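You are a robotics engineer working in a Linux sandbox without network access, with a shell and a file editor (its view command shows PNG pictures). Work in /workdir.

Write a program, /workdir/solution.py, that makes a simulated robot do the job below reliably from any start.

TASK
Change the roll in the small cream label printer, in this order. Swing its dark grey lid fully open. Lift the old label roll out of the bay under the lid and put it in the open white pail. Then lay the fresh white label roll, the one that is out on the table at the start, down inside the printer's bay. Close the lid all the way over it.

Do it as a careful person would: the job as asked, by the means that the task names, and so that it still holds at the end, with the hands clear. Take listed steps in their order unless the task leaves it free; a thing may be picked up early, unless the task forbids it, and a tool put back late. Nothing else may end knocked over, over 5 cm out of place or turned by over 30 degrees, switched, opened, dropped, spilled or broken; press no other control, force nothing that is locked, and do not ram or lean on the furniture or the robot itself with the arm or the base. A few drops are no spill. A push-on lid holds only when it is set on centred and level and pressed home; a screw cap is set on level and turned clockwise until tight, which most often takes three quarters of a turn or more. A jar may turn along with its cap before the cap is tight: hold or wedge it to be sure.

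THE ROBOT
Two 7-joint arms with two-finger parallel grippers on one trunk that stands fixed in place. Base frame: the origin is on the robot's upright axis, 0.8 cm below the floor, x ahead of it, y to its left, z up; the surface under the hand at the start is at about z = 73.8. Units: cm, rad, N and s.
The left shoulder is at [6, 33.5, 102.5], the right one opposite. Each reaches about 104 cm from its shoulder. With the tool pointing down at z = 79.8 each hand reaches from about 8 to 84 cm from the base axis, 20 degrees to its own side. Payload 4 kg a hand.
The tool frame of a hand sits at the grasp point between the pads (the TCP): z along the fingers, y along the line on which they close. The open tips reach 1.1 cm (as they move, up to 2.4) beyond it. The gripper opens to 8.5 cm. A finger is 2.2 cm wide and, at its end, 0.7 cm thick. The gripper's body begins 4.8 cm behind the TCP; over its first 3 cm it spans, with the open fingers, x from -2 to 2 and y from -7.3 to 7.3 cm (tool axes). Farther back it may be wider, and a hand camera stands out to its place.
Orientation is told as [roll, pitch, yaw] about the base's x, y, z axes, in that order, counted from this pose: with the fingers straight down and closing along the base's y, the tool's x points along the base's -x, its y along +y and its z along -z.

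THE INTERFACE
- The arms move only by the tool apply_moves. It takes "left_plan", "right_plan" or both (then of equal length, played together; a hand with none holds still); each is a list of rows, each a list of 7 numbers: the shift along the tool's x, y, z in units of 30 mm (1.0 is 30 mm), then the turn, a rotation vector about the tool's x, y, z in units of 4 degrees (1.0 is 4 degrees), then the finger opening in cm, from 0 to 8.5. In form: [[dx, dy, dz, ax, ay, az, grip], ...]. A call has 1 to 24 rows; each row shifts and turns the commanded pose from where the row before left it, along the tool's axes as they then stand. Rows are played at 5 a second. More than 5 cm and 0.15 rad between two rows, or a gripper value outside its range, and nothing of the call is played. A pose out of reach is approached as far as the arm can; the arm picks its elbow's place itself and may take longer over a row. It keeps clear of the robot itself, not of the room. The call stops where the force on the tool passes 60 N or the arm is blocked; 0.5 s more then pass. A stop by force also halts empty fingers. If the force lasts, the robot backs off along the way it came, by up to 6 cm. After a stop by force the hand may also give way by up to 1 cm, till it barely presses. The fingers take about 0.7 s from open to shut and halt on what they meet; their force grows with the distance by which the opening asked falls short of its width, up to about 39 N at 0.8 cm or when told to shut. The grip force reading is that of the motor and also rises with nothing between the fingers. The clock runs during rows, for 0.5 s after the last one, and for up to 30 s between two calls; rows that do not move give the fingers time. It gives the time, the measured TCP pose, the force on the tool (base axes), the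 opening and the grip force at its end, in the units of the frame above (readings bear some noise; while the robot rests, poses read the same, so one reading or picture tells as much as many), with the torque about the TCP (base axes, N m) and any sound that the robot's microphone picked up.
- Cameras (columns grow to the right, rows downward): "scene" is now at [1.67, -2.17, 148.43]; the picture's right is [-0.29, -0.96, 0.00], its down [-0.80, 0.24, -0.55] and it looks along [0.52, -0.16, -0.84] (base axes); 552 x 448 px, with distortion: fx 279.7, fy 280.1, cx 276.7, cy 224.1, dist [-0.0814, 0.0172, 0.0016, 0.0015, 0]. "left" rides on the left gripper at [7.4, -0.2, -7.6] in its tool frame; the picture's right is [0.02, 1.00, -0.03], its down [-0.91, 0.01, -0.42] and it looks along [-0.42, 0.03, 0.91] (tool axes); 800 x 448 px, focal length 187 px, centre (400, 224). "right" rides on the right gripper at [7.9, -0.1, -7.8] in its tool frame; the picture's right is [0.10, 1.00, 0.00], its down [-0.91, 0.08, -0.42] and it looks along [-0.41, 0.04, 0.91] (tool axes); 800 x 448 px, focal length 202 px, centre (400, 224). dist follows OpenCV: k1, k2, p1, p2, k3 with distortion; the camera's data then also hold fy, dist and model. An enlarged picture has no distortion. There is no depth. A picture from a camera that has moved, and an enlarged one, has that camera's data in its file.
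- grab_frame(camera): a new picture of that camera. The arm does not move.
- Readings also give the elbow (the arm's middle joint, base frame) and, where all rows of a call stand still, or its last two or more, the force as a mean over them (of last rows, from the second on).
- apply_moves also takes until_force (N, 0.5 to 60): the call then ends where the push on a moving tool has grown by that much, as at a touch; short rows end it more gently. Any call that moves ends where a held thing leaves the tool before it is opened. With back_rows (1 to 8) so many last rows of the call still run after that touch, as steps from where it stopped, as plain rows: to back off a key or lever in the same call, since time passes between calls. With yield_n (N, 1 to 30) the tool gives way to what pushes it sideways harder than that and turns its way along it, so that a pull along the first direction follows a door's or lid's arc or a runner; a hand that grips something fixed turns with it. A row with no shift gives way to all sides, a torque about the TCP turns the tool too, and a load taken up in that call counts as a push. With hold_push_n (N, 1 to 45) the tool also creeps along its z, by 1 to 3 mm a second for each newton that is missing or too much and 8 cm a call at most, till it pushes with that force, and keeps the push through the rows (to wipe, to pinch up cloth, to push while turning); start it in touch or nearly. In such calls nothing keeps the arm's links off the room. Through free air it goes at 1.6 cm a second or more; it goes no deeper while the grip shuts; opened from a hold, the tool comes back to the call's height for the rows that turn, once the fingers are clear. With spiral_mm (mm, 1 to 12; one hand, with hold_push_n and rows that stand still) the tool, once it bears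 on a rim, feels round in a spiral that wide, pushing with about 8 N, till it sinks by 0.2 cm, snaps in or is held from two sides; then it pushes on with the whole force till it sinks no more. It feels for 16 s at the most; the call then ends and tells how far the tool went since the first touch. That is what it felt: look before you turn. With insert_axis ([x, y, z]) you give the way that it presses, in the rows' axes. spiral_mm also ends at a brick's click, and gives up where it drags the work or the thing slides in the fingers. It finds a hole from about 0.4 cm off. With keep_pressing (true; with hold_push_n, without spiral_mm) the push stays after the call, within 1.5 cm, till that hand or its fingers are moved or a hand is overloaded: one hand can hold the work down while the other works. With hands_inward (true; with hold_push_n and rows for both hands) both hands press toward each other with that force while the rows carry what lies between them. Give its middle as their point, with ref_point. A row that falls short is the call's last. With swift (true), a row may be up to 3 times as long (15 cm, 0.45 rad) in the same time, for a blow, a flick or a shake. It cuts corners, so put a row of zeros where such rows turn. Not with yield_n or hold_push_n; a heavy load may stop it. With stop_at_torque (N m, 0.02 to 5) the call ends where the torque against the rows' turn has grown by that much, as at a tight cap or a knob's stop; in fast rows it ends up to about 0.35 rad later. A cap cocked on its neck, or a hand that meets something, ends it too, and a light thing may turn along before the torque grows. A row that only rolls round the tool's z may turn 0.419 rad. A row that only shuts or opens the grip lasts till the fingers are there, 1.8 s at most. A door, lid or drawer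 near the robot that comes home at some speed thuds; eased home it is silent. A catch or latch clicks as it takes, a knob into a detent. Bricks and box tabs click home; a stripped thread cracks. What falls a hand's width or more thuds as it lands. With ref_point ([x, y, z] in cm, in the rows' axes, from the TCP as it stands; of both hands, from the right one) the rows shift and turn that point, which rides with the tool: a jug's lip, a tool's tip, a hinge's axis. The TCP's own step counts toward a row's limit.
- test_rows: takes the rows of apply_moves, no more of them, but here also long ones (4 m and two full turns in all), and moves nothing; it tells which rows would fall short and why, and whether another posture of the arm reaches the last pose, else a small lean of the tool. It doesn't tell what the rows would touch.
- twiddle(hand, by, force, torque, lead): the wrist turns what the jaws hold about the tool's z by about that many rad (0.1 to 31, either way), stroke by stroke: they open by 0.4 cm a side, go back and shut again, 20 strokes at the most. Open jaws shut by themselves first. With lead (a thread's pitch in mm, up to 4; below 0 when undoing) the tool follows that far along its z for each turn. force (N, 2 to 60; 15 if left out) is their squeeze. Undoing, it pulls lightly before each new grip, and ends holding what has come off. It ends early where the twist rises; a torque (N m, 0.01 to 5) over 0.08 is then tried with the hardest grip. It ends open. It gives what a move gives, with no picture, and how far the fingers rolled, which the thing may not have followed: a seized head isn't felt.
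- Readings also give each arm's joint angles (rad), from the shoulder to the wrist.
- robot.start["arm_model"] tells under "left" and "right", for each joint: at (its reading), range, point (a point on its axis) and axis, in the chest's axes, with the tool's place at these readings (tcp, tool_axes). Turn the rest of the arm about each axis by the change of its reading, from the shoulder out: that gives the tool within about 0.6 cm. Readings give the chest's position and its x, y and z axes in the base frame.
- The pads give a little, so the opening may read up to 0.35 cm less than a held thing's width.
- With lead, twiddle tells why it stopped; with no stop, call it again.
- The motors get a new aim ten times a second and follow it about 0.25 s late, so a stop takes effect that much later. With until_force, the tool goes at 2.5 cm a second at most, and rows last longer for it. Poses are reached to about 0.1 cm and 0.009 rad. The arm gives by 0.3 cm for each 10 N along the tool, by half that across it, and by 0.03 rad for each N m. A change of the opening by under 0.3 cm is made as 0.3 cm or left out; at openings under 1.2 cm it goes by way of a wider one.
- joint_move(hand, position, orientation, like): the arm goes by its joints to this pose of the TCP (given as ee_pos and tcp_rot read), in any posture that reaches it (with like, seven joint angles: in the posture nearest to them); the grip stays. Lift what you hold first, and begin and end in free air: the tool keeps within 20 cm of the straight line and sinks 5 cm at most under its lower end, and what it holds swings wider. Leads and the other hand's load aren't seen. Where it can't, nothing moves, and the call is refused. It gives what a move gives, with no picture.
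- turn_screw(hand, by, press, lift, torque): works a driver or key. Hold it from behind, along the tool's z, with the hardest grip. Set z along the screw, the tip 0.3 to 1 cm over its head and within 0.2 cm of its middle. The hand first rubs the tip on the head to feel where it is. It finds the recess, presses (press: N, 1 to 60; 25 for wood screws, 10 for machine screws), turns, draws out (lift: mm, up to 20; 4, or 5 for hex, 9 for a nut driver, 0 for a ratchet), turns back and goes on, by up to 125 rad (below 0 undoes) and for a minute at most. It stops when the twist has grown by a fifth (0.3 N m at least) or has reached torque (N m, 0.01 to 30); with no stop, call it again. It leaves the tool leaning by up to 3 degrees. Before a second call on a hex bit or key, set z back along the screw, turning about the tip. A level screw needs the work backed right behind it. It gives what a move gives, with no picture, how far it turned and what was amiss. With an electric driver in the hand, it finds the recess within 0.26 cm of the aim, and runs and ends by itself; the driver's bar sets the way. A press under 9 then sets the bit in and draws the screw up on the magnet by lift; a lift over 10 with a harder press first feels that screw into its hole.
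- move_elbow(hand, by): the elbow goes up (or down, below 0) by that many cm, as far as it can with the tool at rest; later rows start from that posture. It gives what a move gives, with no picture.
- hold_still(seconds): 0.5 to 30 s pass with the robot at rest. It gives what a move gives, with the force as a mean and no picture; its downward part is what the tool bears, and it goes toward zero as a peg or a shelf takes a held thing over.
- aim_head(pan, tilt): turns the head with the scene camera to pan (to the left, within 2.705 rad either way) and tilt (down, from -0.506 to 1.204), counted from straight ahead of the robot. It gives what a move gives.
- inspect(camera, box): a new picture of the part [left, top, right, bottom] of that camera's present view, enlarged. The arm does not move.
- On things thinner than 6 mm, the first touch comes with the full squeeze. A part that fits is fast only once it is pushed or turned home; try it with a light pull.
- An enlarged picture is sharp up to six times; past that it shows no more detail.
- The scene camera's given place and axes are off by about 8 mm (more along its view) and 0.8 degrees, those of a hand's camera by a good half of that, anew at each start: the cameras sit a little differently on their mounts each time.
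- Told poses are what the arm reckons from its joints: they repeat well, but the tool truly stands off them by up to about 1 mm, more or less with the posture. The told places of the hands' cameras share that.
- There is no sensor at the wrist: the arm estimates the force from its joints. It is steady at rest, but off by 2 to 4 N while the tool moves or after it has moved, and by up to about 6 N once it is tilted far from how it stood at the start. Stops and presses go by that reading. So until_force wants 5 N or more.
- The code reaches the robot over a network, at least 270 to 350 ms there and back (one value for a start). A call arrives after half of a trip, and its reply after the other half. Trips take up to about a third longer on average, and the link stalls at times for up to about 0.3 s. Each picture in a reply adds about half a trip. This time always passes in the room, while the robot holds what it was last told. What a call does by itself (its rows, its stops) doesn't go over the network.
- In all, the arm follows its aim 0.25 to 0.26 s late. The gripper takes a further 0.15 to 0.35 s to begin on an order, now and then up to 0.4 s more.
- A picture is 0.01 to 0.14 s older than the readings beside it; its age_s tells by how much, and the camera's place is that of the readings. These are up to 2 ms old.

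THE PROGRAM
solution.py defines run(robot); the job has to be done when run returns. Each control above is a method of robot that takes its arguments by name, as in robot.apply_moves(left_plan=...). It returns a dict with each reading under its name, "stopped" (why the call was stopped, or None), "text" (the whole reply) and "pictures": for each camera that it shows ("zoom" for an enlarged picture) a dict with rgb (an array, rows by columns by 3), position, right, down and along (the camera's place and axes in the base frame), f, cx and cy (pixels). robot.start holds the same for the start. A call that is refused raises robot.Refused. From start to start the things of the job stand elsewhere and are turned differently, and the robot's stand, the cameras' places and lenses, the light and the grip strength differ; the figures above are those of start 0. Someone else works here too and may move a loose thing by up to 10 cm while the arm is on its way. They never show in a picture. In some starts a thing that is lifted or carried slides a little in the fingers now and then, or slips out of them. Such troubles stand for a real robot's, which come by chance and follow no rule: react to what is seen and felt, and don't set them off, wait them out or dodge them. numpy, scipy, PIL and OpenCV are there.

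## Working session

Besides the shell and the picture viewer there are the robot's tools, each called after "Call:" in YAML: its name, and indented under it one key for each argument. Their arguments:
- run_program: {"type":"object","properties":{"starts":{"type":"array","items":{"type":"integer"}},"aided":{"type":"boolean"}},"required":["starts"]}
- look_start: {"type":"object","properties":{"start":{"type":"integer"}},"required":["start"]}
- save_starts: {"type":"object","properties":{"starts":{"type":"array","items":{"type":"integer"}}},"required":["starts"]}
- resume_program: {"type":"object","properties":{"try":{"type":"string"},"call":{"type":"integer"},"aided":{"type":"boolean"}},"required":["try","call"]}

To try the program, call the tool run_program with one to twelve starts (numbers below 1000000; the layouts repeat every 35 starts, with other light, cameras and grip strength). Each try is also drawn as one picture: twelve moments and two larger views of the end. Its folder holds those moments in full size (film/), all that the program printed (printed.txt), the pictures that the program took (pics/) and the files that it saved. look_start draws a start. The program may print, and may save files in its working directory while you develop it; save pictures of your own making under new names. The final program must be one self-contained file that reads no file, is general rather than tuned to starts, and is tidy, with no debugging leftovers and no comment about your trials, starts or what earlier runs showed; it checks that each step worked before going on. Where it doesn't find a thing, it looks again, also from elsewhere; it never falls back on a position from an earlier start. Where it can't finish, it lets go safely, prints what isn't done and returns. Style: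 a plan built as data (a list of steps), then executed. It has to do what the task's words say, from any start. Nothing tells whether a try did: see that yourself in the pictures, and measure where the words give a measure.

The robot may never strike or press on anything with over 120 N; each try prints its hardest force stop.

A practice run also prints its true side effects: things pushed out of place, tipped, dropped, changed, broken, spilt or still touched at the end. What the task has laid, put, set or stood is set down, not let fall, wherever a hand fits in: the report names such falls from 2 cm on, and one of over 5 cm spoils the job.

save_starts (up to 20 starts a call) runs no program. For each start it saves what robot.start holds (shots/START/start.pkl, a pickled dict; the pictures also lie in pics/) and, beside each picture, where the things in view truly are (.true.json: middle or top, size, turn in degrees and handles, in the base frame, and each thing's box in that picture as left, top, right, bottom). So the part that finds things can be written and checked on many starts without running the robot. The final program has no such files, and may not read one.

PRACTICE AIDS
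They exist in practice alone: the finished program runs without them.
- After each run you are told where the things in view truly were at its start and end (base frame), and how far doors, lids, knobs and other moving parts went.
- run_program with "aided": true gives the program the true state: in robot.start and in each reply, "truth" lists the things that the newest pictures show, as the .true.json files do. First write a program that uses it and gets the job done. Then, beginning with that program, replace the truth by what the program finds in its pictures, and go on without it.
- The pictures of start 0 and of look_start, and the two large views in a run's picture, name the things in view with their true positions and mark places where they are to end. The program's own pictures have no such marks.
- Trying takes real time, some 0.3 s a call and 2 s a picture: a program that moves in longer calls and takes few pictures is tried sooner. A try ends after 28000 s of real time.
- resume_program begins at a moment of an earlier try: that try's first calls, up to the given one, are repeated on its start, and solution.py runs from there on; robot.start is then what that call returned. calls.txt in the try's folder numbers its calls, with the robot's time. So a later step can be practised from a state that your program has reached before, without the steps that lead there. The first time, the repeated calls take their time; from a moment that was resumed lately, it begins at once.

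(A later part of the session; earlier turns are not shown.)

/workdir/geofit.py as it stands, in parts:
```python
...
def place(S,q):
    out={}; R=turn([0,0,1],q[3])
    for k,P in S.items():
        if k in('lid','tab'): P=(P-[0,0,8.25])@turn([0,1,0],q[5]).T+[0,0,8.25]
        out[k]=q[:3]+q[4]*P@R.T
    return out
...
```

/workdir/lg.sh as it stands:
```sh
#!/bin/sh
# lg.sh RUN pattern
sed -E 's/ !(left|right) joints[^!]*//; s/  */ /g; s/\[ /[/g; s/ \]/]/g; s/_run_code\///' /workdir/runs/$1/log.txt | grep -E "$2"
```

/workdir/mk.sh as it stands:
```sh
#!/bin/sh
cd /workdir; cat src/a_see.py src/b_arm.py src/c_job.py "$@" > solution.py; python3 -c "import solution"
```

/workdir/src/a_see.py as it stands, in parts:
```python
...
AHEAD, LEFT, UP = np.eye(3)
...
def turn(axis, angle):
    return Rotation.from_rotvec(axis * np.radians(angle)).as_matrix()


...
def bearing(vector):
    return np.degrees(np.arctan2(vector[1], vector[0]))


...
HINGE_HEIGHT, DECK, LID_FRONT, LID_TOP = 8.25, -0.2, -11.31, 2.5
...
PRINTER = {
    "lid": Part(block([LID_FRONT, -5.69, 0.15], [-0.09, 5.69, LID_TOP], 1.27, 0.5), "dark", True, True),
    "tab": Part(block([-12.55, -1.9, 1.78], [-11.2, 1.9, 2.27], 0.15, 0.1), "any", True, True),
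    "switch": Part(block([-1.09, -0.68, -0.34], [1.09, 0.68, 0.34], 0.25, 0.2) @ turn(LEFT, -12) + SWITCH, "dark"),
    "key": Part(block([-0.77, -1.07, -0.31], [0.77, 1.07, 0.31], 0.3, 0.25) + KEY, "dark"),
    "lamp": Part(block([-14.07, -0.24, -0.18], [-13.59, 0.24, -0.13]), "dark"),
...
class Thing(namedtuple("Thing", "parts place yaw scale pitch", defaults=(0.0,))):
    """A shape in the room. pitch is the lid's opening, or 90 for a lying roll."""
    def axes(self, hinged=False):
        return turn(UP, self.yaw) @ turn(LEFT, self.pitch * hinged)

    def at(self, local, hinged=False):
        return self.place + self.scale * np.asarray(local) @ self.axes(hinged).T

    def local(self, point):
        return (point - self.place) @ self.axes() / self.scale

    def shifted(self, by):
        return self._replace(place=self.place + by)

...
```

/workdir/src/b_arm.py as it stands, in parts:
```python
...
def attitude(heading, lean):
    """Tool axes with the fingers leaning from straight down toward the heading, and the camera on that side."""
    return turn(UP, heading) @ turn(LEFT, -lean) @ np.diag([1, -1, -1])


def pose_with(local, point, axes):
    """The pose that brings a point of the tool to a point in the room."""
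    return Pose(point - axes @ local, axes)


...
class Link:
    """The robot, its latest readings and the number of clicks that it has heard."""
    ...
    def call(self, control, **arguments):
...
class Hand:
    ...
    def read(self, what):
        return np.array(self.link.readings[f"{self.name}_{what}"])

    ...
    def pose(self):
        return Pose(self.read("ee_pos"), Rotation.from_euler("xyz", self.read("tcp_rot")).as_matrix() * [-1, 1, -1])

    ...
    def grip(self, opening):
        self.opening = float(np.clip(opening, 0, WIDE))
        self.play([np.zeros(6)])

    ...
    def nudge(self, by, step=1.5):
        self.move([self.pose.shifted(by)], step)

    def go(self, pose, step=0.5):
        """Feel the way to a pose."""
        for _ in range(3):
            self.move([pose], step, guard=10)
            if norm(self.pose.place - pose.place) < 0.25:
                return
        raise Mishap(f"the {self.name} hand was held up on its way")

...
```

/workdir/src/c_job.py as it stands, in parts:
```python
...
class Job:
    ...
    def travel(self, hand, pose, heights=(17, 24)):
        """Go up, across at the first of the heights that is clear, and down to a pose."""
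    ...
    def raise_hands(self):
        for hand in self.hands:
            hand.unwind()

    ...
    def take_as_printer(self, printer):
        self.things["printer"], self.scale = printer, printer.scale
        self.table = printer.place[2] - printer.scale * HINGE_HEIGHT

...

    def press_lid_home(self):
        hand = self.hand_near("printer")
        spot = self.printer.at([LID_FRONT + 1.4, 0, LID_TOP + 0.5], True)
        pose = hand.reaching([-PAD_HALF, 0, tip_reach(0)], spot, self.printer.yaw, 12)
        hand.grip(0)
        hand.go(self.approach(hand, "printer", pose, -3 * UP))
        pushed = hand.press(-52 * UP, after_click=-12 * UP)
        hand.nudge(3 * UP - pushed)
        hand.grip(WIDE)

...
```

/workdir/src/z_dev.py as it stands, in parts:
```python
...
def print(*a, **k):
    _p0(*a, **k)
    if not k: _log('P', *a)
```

```bash
cd /workdir && ./lg.sh 011_start19 'press_lid|lid_is|P ' | sed 's/ q \[[^]]*\]//; s/press_lid_home//; s/!stops so far: 1//' | cut -c1-170 | tail -9; for s in 15 17; do ./lg.sh 011_start$s 'press_lid.*press' | sed 's/.*F //; s/ w .*\]//' | tr '\n' ' '; echo; done; ./lg.sh 011_start19 'stopped' | cut -c1-170; grep -n "" runs/011_start7/calls.txt | sed -n '48,62p' | cut -c1-140; ./lg.sh 011_start15 'pail|P ' | grep -v " M " | cut -c1-150;  ./lg.sh 011_start15 'seen_in/sight'
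```

```text
383 M /press/nudge r [76. 0.4 84.4] F [3 -1 6] w 0.0 20 !stops so far: 2, the hardest at 60 N
384 M /press/nudge r [76. 0.4 84.4] F [2 -1 8] w 0.0 21 !stops so far: 2, the hardest at 60 N
385 M /press/nudge r [76. 0.4 84.4] F [2 -1 9] w 0.0 21 !stops so far: 2, the hardest at 60 N
386 M /press/nudge r [76. 0.4 84.4] F [4 -1 8] w 0.0 21 !stops so far: 2, the hardest at 60 N
387 M /press/nudge r [76. 0.4 84.4] F [3 -1 9] w 0.0 21 !stops so far: 2, the hardest at 60 N
388 M /press/nudge r [76. 0.4 84.4] F [3 -1 10] w 0.0 20 !stops so far: 2, the hardest at 60 N
390 M /nudge r [76.9 0.9 91.8] F [-2 -1 -2] w 0.0 25 !stops so far: 2, the hardest at 60 N
392 M /grip r [76.9 0.9 91.9] F [-2 -1 -2] w 8.47 0 !stops so far: 2, the hardest at 60 N
401 P The roll is changed.
[0 -1 2] [-2 -1 1] [-1 -1 1] [-1 -1 2] [-3 0 2] [-1 -1 6] [-4 -1 7] !heard: click [-4 -1 8] [-2 -1 9] [-3 -1 10] [-2 0 11] [-2 -1 11] [-2 0 12] 
[-1 -1 1] [0 -1 0] [0 -1 1] [1 -1 1] [1 -1 3] [0 -1 4] !heard: click [0 -2 6] [-1 0 9] [-1 -1 10] [-2 0 11] [-2 -1 11] [-2 0 12] 
168 M set_in_pail/set_down r [45.2 -31.5 78.5] F [0 -3 1] w 5.81 30 q [0. 0.6 -0. 2.1 0. 0.3 -0.1] !stopped in row 11 (right hand): the force on the tool changed by as mu
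218 M take/tip_over/set_down l [53.1 12.3 75.1] F [0 2 1] w 6.7 30 q [0.5 1.1 -0.4 1.2 0.8 1.4 0.5] !stopped in row 11 (left hand): the force on the tool changed by as mu
256 M lay_in_bay/set_down l [78.6 0.2 79.2] F [-2 1 1] w 5.77 30 q [0.4 1.2 -0.2 0.8 0.4 0.8 -0.6] !stopped in row 11 (left hand): the force on the tool changed by as muc
338 M press_lid_home/press/nudge r [76.4 0.2 84.8] F [-1 -5 4] w 0.0 24 q [0.6 1. 0.1 0.9 0.2 0.8 -0.8] !stops so far: 1 !stopped in row 1 (right hand): the arm was block
380 M press_lid_home/press/nudge r [76. 0.4 84.4] F [2 -1 2] w 0.0 20 q [0.6 1.1 0.2 0.9 0.2 0.8 -0.8] !heard: click !stops so far: 2, the hardest at 60 N !stopped in row
48:48 113.0 s apply_moves
49:49 114.0 s apply_moves
50:50 115.0 s apply_moves
51:51 116.0 s apply_moves
52:52 117.0 s apply_moves
53:53 118.0 s apply_moves
54:54 119.0 s apply_moves
55:55 120.0 s apply_moves
56:56 121.0 s apply_moves
57:57 122.0 s apply_moves
58:58 127.9 s apply_moves
59:59 132.1 s apply_moves
60:60 134.3 s apply_moves
61:61 135.7 s apply_moves
62:62 141.1 s apply_moves
68 V 15 spot/sweep/sight scene pail sup 0.45 [7.4 47. 70.2] yaw 0.0 s 0.936 p 0.0 err [-32.9 72.33 0.2] 103.0 0
68 V 16 spot/sweep/sight scene pail sup 0.90 [40.3 -25.7 70.2] yaw 0.0 s 0.918 p 0.0 err [0.02 -0.38 0.08] 103.0 0
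210 V 31 find/look/sight right pail sup 0.96 [40.2 -25.3 70.2] yaw 0.0 s 0.928 p 0.0 err [-0.05 0. 0.15] 103.0 0
236 V 34 set_in_pail/approach/confirmed right pail sup 0.93 [40.1 -25.3 70.2] yaw 0.0 s 0.928 p 0.0 err [-0.15 -0.03 0.15] 103.0 0
237 V 35 set_in_pail/regauge/confirmed right roll sup 0.97 [40.6 -25.2 89.] yaw -83.3 s 0.932 p 90.0 err [-0.07 0.02 0.25] -173.0 90
260 V 36 find/look/sight right pail sup 0.96 [40.3 -25.3 70.2] yaw 0.0 s 0.928 p 0.0 err [-0.04 -0.01 0.15] 103.0 0
260 V 37 old_roll_is_in_pail/seen_in/sight right roll sup 0.62 [39.2 -25.3 76.5] yaw 193.7 s 0.932 p 90.0 err [-1.16 0.03 2.8] -173.0 90
260 P Trying to put the old roll in the pail: it doesn't look done.
265 V 38 find/look/sight right pail sup 0.96 [40.2 -25.3 70.2] yaw 0.0 s 0.928 p 0.0 err [-0.05 -0.01 0.15] 103.0 0
265 V 39 old_roll_is_in_pail/seen_in/sight right roll sup 0.72 [39. -25.5 75.4] yaw 99.4 s 0.932 p 90.0 err [-1.37 -0.24 1.75] -173.0 90
269 V 40 find/look/sight right pail sup 0.96 [40.2 -25.3 70.2] yaw 0.0 s 0.929 p 0.0 err [-0.07 -0.01 0.15] 103.0 0
272 P Trying to put the old roll in the pail: the old roll lies in the pail.
278 V 44 find/look/sight right pail sup 0.96 [40.2 -25.3 70.2] yaw 0.0 s 0.928 p 0.0 err [-0.07 -0.01 0.15] 103.0 0
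278 V 45 old_roll_is_in_pail/seen_in/sight right roll sup 0.72 [39. -25.5 75.3] yaw 99.5 s 0.932 p 90.0 err [-1.42 -0.23 1.6] -173.0 90
442 P The roll is changed.
260 V 37 old_roll_is_in_pail/seen_in/sight right roll sup 0.62 [39.2 -25.3 76.5] yaw 193.7 s 0.932 p 90.0 err [-1.16 0.03 2.8] -173.0 90
265 V 39 old_roll_is_in_pail/seen_in/sight right roll sup 0.72 [39. -25.5 75.4] yaw 99.4 s 0.932 p 90.0 err [-1.37 -0.24 1.75] -173.0 90
278 V 45 old_roll_is_in_pail/seen_in/sight right roll sup 0.72 [39. -25.5 75.3] yaw 99.5 s 0.932 p 90.0 err [-1.42 -0.23 1.6] -173.0 90
361 V 54 fresh_roll_is_in_bay/seen_in/sight left roll sup 0.93 [78.1 4.1 75.1] yaw 88.3 s 0.932 p 90.0 err [-0.14 0.01 0.47] -2.0 90
```

```bash
cd /workdir && grep -n "" runs/011_start4/calls.txt | sed -n '56,60p'; grep -n "" runs/011_start32/calls.txt | sed -n '55,61p'; cat > tmp/e1.py <<'EOF'

def run(robot):
    link = Link(robot); h = Hand(link, "right", -1); l = Hand(link, "left", 1); h.opening = h.width - 1.2; l.opening = 0
    def say(n):
        r = link.readings
        print(n, round(r['t']), h.pose.place, h.read('ft_force'), h.read('wrist_torque'), h.width, '|', l.pose.place, l.read('ft_force'), *[x[:150] for x in r['text'].split('\n') if not x.startswith(('t:', 'left', 'right_', 'right j', 'chest', 'head', 'stops'))])
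    say('start')
    for f in (15, 25, 35, 45):
        link.call('apply_moves', right_plan=[[0, 0, 0, 0, 0, 0, h.opening]] * 10, hold_push_n=f, insert_axis=(UP @ h.pose.axes).tolist(), keep_pressing=True); say(f)
EOF
./mk.sh tmp/e1.py
```

```text
56:56 120.5 s apply_moves
57:57 124.8 s apply_moves
58:58 126.7 s apply_moves
59:59 128.2 s apply_moves
60:60 132.8 s apply_moves
55:55 140.7 s apply_moves
56:56 141.7 s apply_moves
57:57 142.7 s apply_moves
58:58 143.7 s apply_moves
59:59 149.4 s apply_moves
60:60 153.5 s apply_moves
61:61 155.5 s apply_moves
```

Call:
resume_program:
  try: "011_start7"
  call: 57
  aided: true

```text
start 7: the program ran to its end; ended at 135 s after 4 calls; force stops 0; side effects: printer lid is still touched; picture: runs/012_start7/film.png
truly, at the start (base frame, cm): printer lid middle [74.8, 16.8, 80.6], turned to -0.0 degrees (shut 0.0, open 105.0); small pail middle [44.2, -18.0, 77.5], turned 39.0 degrees; label roll middle [60.4, 37.1, 74.0], turned 147.0 degrees; printer switch middle [66.3, 18.5, 79.0], turned to -12.0 degrees (shut -12.0, open 12.0); print key middle [66.8, 13.3, 79.0], slid to -0.0 (shut 0.0, open 0.3)
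truly, at the end (base frame, cm): printer lid middle [72.7, 14.9, 80.7], turned to 0.0 degrees (shut 0.0, open 105.0); small pail middle [44.2, -18.0, 77.5], turned 39.0 degrees; label roll middle [60.4, 37.1, 74.0], turned 147.0 degrees; printer switch middle [64.3, 16.8, 79.0], turned to -12.0 degrees (shut -12.0, open 12.0); print key middle [64.6, 11.6, 79.1], slid to -0.0 (shut 0.0, open 0.3); label printer middle [67.8, 14.4, 75.0], turned -86.0 degrees; label printer cord middle [92.4, 19.7, 72.2]; label printer plug middle [106.0, 25.7, 78.1], turned -84.0 degrees; bag sealer plug middle [107.1, 15.5, 78.1], turned -84.0 degrees; bag sealer cord middle [102.0, 0.5, 71.8]; bag sealer middle [76.7, -22.6, 76.1], turned -84.0 degrees
truly, parts that move: printer lid turns from 0 (shut) to 105 (open) degrees: -0 at the start, -0 to -0 on the way, 0 at the end; printer switch turns from -12 (shut) to 12 (open) degrees: -12 at the start, -12 to -12 on the way, -12 at the end; print key slides from 0 (shut) to 3 (open) mm: -0 at the start, -0 to -0 on the way, -0 at the end; sealer arm turns from -22 (shut) to 0 (open) degrees: -22 at the start, -22 to -22 on the way, -22 at the end
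start 122 [67.3  16.   81.96] [ 0.2 -4.8 -2.3] [0.53 0.13 0.7 ] 3.72 | [66.5  22.02 80.6 ] [-3.5  6.7 33.1]
15 125 [67.23 15.94 82.01] [  7.7   3.9 -12.9] [-0.25  0.11 -0.35] 3.72 | [66.5  21.98 80.59] [-3.4  5.8 33.2]
25 129 [67.06 15.83 82.06] [ 3.3 -0.6 -5.3] [ 0.23 -0.13  0.28] 3.77 | [66.4  21.89 80.62] [-2.6  0.7  0.8] stopped in row 10 (right hand): the arm was blocked; the commanded pose is now the measured one
35 132 [66.19 15.05 82.21] [-1.1 -2.1 -5.9] [0.32 0.13 0.21] 3.77 | [66.37 21.9  80.65] [-2.7 -0.2  1. ] stopped in row 10 (right hand): the arm was blocked; the commanded pose is now the measured one
45 135 [65.4  14.42 82.38] [-0.6 -2.1 -5.1] [0.21 0.19 0.05] 3.77 | [66.4  21.92 80.66] [-2.8 -1.1  0. ] stopped in row 10 (right hand): the arm was blocked; the commanded pose is now the measured one
```

```bash
cd /workdir && cat > tmp/e0.py <<'EOF'

np.set_printoptions(precision=2, suppress=True, linewidth=200)
def setup(robot):
    global link, h, l
    link = Link(robot); h = Hand(link, "right", -1); l = Hand(link, "left", 1); h.opening = h.width - 1.2; l.opening = 0
def say(*n):
    r = link.readings
    print(*n, round(r['t'], 1), h.pose.place, h.read('ft_force'), h.width, '|', l.read('ft_force'), *[x[:60] for x in r['text'].split('\n') if not x.startswith(('t:', 'left', 'right_', 'right j', 'chest', 'head', 'stops'))])
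EOF
cat > tmp/e1.py <<'EOF'
def run(robot):
    setup(robot); say('start'); tot = np.zeros(3)
    for i in range(20):
        sh = np.append(np.clip(0.02 * h.read('ft_force')[:2], -.3, .3), 0.3); tot += sh
        h.nudge(sh); say(tot)
        if link.readings['stopped'] or h.pose.place[2] > 84: break
EOF
./mk.sh tmp/e0.py tmp/e1.py
```

```text
(no output)
```

Call:
resume_program:
  try: "011_start7"
  call: 57

```text
start 7: the program ran to its end; ended at 133 s after 10 calls; force stops 0; side effects: printer is still touched; printer lid is still touched; picture: runs/013_start7/film.png
truly, at the start (base frame, cm): printer lid middle [74.8, 16.8, 80.6], turned to -0.0 degrees (shut 0.0, open 105.0); small pail middle [44.2, -18.0, 77.5], turned 39.0 degrees; label roll middle [60.4, 37.1, 74.0], turned 147.0 degrees; printer switch middle [66.3, 18.5, 79.0], turned to -12.0 degrees (shut -12.0, open 12.0); print key middle [66.8, 13.3, 79.0], slid to -0.0 (shut 0.0, open 0.3)
truly, at the end (base frame, cm): printer lid middle [74.7, 16.6, 80.6], turned to 0.0 degrees (shut 0.0, open 105.0); small pail middle [44.2, -18.0, 77.5], turned 39.0 degrees; label roll middle [60.4, 37.1, 74.0], turned 147.0 degrees; printer switch middle [66.3, 18.5, 79.0], turned to -12.0 degrees (shut -12.0, open 12.0); print key middle [66.6, 13.3, 79.0], slid to -0.0 (shut 0.0, open 0.3); label printer middle [69.8, 16.2, 74.9], turned -85.0 degrees; label printer cord middle [93.0, 22.0, 71.8]; bag sealer plug middle [107.1, 15.5, 78.1], turned -84.0 degrees; bag sealer cord middle [102.0, 0.5, 71.8]; bag sealer middle [76.7, -22.6, 76.1], turned -84.0 degrees
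truly, parts that move: printer lid turns from 0 (shut) to 105 (open) degrees: -0 at the start, -0 to -0 on the way, 0 at the end; printer switch turns from -12 (shut) to 12 (open) degrees: -12 at the start, -12 to -12 on the way, -12 at the end; print key slides from 0 (shut) to 3 (open) mm: -0 at the start, -0 to -0 on the way, -0 at the end
start 122.0 [67.3  16.   81.96] [ 0.2 -4.8 -2.3] 3.72 | [-3.5  6.7 33.1]
[ 0.  -0.1  0.3] 123.0 [67.3  16.   81.98] [ 2.3 -2.4 -5.4] 3.72 | [-3.7  6.6 33.3]
[ 0.05 -0.14  0.6 ] 124.0 [67.29 16.   82.  ] [ 2.9 -0.4 -9.2] 3.72 | [-3.9  6.8 33.4]
[ 0.11 -0.15  0.9 ] 124.9 [67.28 15.99 82.01] [ 2.7  2.1 -9.1] 3.72 | [-3.4  6.2 33.1]
[ 0.16 -0.11  1.2 ] 125.9 [67.26 16.   82.04] [ 3.2  3.3 -8.8] 3.72 | [-3.3  6.2 33. ]
[ 0.23 -0.04  1.5 ] 126.9 [67.25 15.98 82.05] [  2.9   1.6 -10.9] 3.72 | [-3.3  6.2 33.2]
[ 0.28 -0.01  1.8 ] 127.9 [67.24 15.97 82.06] [ 2.1  2.8 -7.9] 3.72 | [-3.5  6.  33. ]
[0.33 0.04 2.1 ] 128.9 [67.24 15.97 82.07] [ 1.   1.8 -9. ] 3.72 | [-3.3  5.9 32.9]
[0.35 0.08 2.4 ] 129.9 [67.23 15.97 82.08] [ 0.8  4.6 -8.2] 3.72 | [-3.2  5.9 32.8]
[0.36 0.17 2.7 ] 130.9 [67.21 15.95 82.08] [ 1.2  3.6 -8.1] 3.72 | [-3.2  5.9 32.8]
[0.39 0.24 3.  ] 132.4 [67.2  15.95 82.09] [-2.4 -0.6 -1.6] 3.72 | [-2.4  0.4  1.5] stopped in row 1 (right hand): the arm was blocked; the comm
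```

```bash
cd /workdir && tail -2 runs/011_start19/calls.txt; cat > tmp/e0.py <<'EOF'

np.set_printoptions(precision=2, suppress=True, linewidth=200)
def setup(robot, which=0):
    global link, h, job, P
    job = Job(robot); link = job.link; h = job.hands[which]; job.raise_hands(); link.call('aim_head', pan=0, tilt=.95)
    T = link.call('grab_frame', camera='scene')['truth']
    lid = [t for t in T if t['name'] == 'printer lid'][0]; pail = [t for t in T if t['name'] == 'small pail'][0]
    s = (pail['size'][0] + pail['size'][2]) / (16.2 + 13.54)
    P = Thing(PRINTER, np.array(lid['pivot']), bearing(lid['axis']) - 90, s, lid['now']); job.take_as_printer(P)
def say(*n, pic=False):
    r = dict(link.readings); x = ''
    if pic:
        x = [(np.array(t['pivot']) - P.place, t['now']) for t in link.call('grab_frame', camera=h.name)['truth'] if t['name'] == 'printer lid']
    print(*n, (P.local(h.pose.at([0, 0, 2.42])) - [0, 0, DECK]) * P.scale, h.read('ft_force'), h.read('wrist_torque'), h.width, h.read('grip_force'), *(x[0] if x else ''), *[x[:60] for x in r['text'].split('\n') if not x.startswith(('t:', 'left_', 'left j', 'right_', 'right j', 'chest', 'head', 'stops'))])
EOF
cat > tmp/e1.py <<'EOF'
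def run(robot):
    setup(robot); h.grip(0)
    A = attitude(P.yaw, 63) @ turn(UP, -90 * h.side); u = P.axes() @ AHEAD
    pose = pose_with([0, 0, 2.42], P.at([-12.55, 0.2, DECK]) + 0.7 * UP, A)
    job.travel(h, pose.shifted(-2 * u + 5 * UP), [24]); say('hover', h.read('joint angles'), h.read('elbow'), pic=True)
    h.go(pose.shifted(-0.9 * u + 0.6 * UP)); say('near', pic=True)
    for i in range(5):
        h.nudge(-0.2 * UP); say('down')
    h.nudge(0.3 * UP); say('up', pic=True)
    for i in range(5):
        h.nudge(0.3 * u); say('in')
    say('in', pic=True)
    for g in (1.3, 2.2):
        h.grip(g); say('open', pic=True)
EOF
./mk.sh tmp/e0.py tmp/e1.py
```

```text
235 400.4 s apply_moves
236 401.7 s joint_move
```

Call:
resume_program:
  try: "011_start19"
  call: 236
  aided: true

```text
start 19: the program ran to its end; ended at 434 s after 26 calls; force stops 1, the hardest at 60 N; side effects: printer lid is still touched; printer is still touched; picture: runs/014_start19/film.png
truly, at the start (base frame, cm): printer lid middle [80.0, 0.2, 81.7], turned to 7.2 degrees (shut 0.0, open 105.0); label roll middle [79.2, 0.2, 76.2], turned -5.0 degrees; small pail middle [44.6, -31.4, 77.9], turned 165.0 degrees; label roll middle [53.0, 12.6, 74.5], turned -140.0 degrees
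truly, at the end (base frame, cm): printer lid middle [79.9, 0.0, 81.1], turned to 0.0 degrees (shut 0.0, open 105.0); label roll middle [44.5, -31.5, 75.3], turned -179.0 degrees; small pail middle [44.6, -31.4, 77.9], turned 165.0 degrees; label roll middle [79.8, 0.0, 76.3], turned 173.0 degrees; printer roll bay top [79.9, 0.0, 72.9], turned -97.0 degrees; printer switch middle [72.1, 3.6, 79.4], turned to -12.0 degrees (shut -12.0, open 12.0); print key middle [71.4, -1.6, 79.4], slid to -0.0 (shut 0.0, open 0.3); label printer middle [75.0, 0.6, 75.4], turned -97.0 degrees; label printer cord middle [98.7, 1.8, 72.3]; bag sealer cord middle [103.0, -21.1, 72.3]; bag sealer plug middle [111.0, -7.5, 78.6], turned -95.0 degrees; label printer plug middle [112.0, 2.7, 78.6], turned -95.0 degrees; bag sealer middle [73.8, -38.6, 76.5], turned -95.0 degrees
truly, parts that move: printer lid turns from 0 (shut) to 105 (open) degrees: 7.2 at the start, -0 to 105 on the way, 0 at the end; printer switch turns from -12 (shut) to 12 (open) degrees: -12 at the start, -12 to -12 on the way, -12 at the end; print key slides from 0 (shut) to 3 (open) mm: -0 at the start, -0 to -0 on the way, -0 at the end; sealer arm turns from -22 (shut) to 0 (open) degrees: -22 at the start, -22 to -22 on the way, -22 at the end
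hover [ 0.59  0.91 -0.1   1.82 -0.74 -0.81 -1.19] [ 33.8   14.92 128.4 ] [-13.87   0.21   5.52] [ 0.4  0.3 -1. ] [ 0.28 -0.07  0.02] 0.0 24.2 [0. 0. 0.] -0.0
near [-12.69   0.25   1.26] [-3.3  2.1  2.3] [ 0.05 -0.01  0.  ] 0.0 25.0 [0. 0. 0.] -0.0
down [-12.68   0.25   1.09] [-0.9  2.5  1.7] [ 0.02  0.07 -0.09] 0.0 24.3
down [-12.71   0.25   0.86] [-1.1  2.   2.4] [ 0.08  0.21 -0.05] 0.0 24.4
down [-12.68   0.24   0.74] [-0.3  2.6  3.3] [ 0.07  0.17 -0.15] 0.0 24.5
down [-12.69   0.24   0.74] [-1.7  3.2  6.8] [ 0.11  0.15 -0.12] 0.0 24.1
down [-12.69   0.24   0.75] [-2.8  3.9  9.4] [ 0.12  0.16 -0.1 ] 0.0 24.2
up [-12.68   0.24   0.74] [-0.9  2.9  5.6] [ 0.09  0.17 -0.13] 0.0 24.7 [0. 0. 0.] -0.0
in [-12.49   0.2    0.74] [-4.4  2.   6. ] [ 0.03  0.03 -0.09] 0.0 24.7
in [-12.24   0.15   0.76] [-5.7  2.2  6. ] [ 0.06  0.11 -0.14] 0.0 24.6
in [-11.89   0.14   0.76] [-4.2  1.5  4.1] [ 0.06 -0.05 -0.17] 0.0 24.4
in [-11.74   0.16   0.76] [-7.   3.2  6.9] [-0.03  0.08 -0.31] 0.0 24.1
in [-11.74   0.16   0.76] [-13.1   5.8   9. ] [-0.06  0.04 -0.28] 0.0 24.7
in [-11.74   0.16   0.76] [-13.1   5.8   9. ] [-0.06  0.04 -0.28] 0.0 24.7 [0. 0. 0.] -0.0
open [-11.95   0.15   0.89] [-4.1  2.6  2.2] [ 0.19 -0.02 -0.14] 1.37 0.0 [0. 0. 0.] 0.0
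open [-11.99   0.12   1.01] [-3.4  2.9  3.5] [ 0.15  0.06 -0.23] 1.96 0.0 [0. 0. 0.] 0.0
```

```bash
cd /workdir && ls -la . src tmp runs 2>/dev/null | head -120; wc -l src/*.py; cat mk.sh
```

```text
.:
total 132
drwxr-xr-x  8 agent agent  4096 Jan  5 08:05 .
drwxr-xr-x 22 root  root   4096 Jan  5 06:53 ..
-rw-r--r--  1 agent agent  1345 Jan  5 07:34 body.py
-rw-r--r--  1 agent agent  1077 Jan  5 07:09 geo.py
-rw-r--r--  1 agent agent  6726 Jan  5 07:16 geofit.py
-rwxr-xr-x  1 agent agent   160 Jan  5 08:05 lg.sh
-rw-r--r--  1 agent agent  4507 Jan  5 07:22 lib0.py
-rwxr-xr-x  1 agent agent   115 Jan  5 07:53 mk.sh
-rw-r--r--  1 agent agent   242 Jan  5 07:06 mont.py
drwxr-xr-x  2 agent agent  4096 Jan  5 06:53 pics
drwxr-xr-x 27 agent agent  4096 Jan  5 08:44 runs
drwxr-xr-x 37 agent agent  4096 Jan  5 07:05 shots
-rw-r--r--  1 agent agent   534 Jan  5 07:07 show.py
-rw-r--r--  1 agent agent 50514 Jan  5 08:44 solution.py
drwxr-xr-x  2 agent agent  4096 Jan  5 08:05 src
drwxr-xr-x  3 agent agent  4096 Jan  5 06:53 start0
-rw-r--r--  1 agent agent   706 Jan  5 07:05 summ.py
drwxr-xr-x  2 agent agent  4096 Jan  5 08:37 tmp
-rw-r--r--  1 agent agent   326 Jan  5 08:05 vs.py

runs:
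total 108
drwxr-xr-x 27 agent agent 4096 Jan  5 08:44 .
drwxr-xr-x  8 agent agent 4096 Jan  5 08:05 ..
drwxr-xr-x  4 agent agent 4096 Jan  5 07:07 003_start0
drwxr-xr-x  4 agent agent 4096 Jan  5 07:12 004_start14
drwxr-xr-x  4 agent agent 4096 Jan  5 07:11 004_start2
drwxr-xr-x  4 agent agent 4096 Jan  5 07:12 004_start6
drwxr-xr-x  4 agent agent 4096 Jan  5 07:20 005_start14
drwxr-xr-x  4 agent agent 4096 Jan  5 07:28 006_start19
drwxr-xr-x  4 agent agent 4096 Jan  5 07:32 007_start19
drwxr-xr-x  4 agent agent 4096 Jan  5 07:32 007_start25
drwxr-xr-x  4 agent agent 4096 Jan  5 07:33 008_start19
drwxr-xr-x  4 agent agent 4096 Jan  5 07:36 009_start1
drwxr-xr-x  4 agent agent 4096 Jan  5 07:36 009_start12
drwxr-xr-x  4 agent agent 4096 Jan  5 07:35 009_start19
drwxr-xr-x  4 agent agent 4096 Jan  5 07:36 009_start24
drwxr-xr-x  4 agent agent 4096 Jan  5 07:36 009_start34
drwxr-xr-x  4 agent agent 4096 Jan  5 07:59 010_start19
drwxr-xr-x  4 agent agent 4096 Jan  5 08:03 010_start3
drwxr-xr-x  4 agent agent 4096 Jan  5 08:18 011_start15
drwxr-xr-x  4 agent agent 4096 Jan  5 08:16 011_start17
drwxr-xr-x  4 agent agent 4096 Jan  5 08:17 011_start19
drwxr-xr-x  4 agent agent 4096 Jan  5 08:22 011_start32
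drwxr-xr-x  4 agent agent 4096 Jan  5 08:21 011_start4
drwxr-xr-x  4 agent agent 4096 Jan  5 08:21 011_start7
drwxr-xr-x  3 agent agent 4096 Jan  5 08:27 012_start7
drwxr-xr-x  3 agent agent 4096 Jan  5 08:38 013_start7
drwxr-xr-x  4 agent agent 4096 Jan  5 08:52 014_start19

src:
total 64
drwxr-xr-x 2 agent agent  4096 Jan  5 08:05 .
drwxr-xr-x 8 agent agent  4096 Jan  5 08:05 ..
-rw-r--r-- 1 agent agent 19191 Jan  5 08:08 a_see.py
-rw-r--r-- 1 agent agent  7501 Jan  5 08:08 b_arm.py
-rw-r--r-- 1 agent agent 22080 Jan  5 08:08 c_job.py
-rw-r--r-- 1 agent agent  2822 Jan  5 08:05 z_dev.py

tmp:
total 1236
drwxr-xr-x 2 agent agent    4096 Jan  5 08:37 .
drwxr-xr-x 8 agent agent    4096 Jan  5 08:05 ..
-rw-r--r-- 1 agent agent     572 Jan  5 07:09 a.py
-rw-r--r-- 1 agent agent    1105 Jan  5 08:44 e0.py
-rw-r--r-- 1 agent agent     637 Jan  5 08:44 e1.py
-rw-r--r-- 1 agent agent     621 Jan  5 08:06 ld.py
-rw-r--r-- 1 agent agent 1217828 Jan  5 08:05 m.png
-rw-r--r-- 1 agent agent    1328 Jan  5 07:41 t1.py
-rw-r--r-- 1 agent agent    1741 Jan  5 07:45 t2.py
-rw-r--r-- 1 agent agent    1542 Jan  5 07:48 t3.py
-rw-r--r-- 1 agent agent    1287 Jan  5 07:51 t4.py
-rw-r--r-- 1 agent agent     522 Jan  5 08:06 t5.py
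  383 src/a_see.py
  177 src/b_arm.py
  472 src/c_job.py
   53 src/z_dev.py
 1085 total
#!/bin/sh
cd /workdir; cat src/a_see.py src/b_arm.py src/c_job.py "$@" > solution.py; python3 -c "import solution"
```

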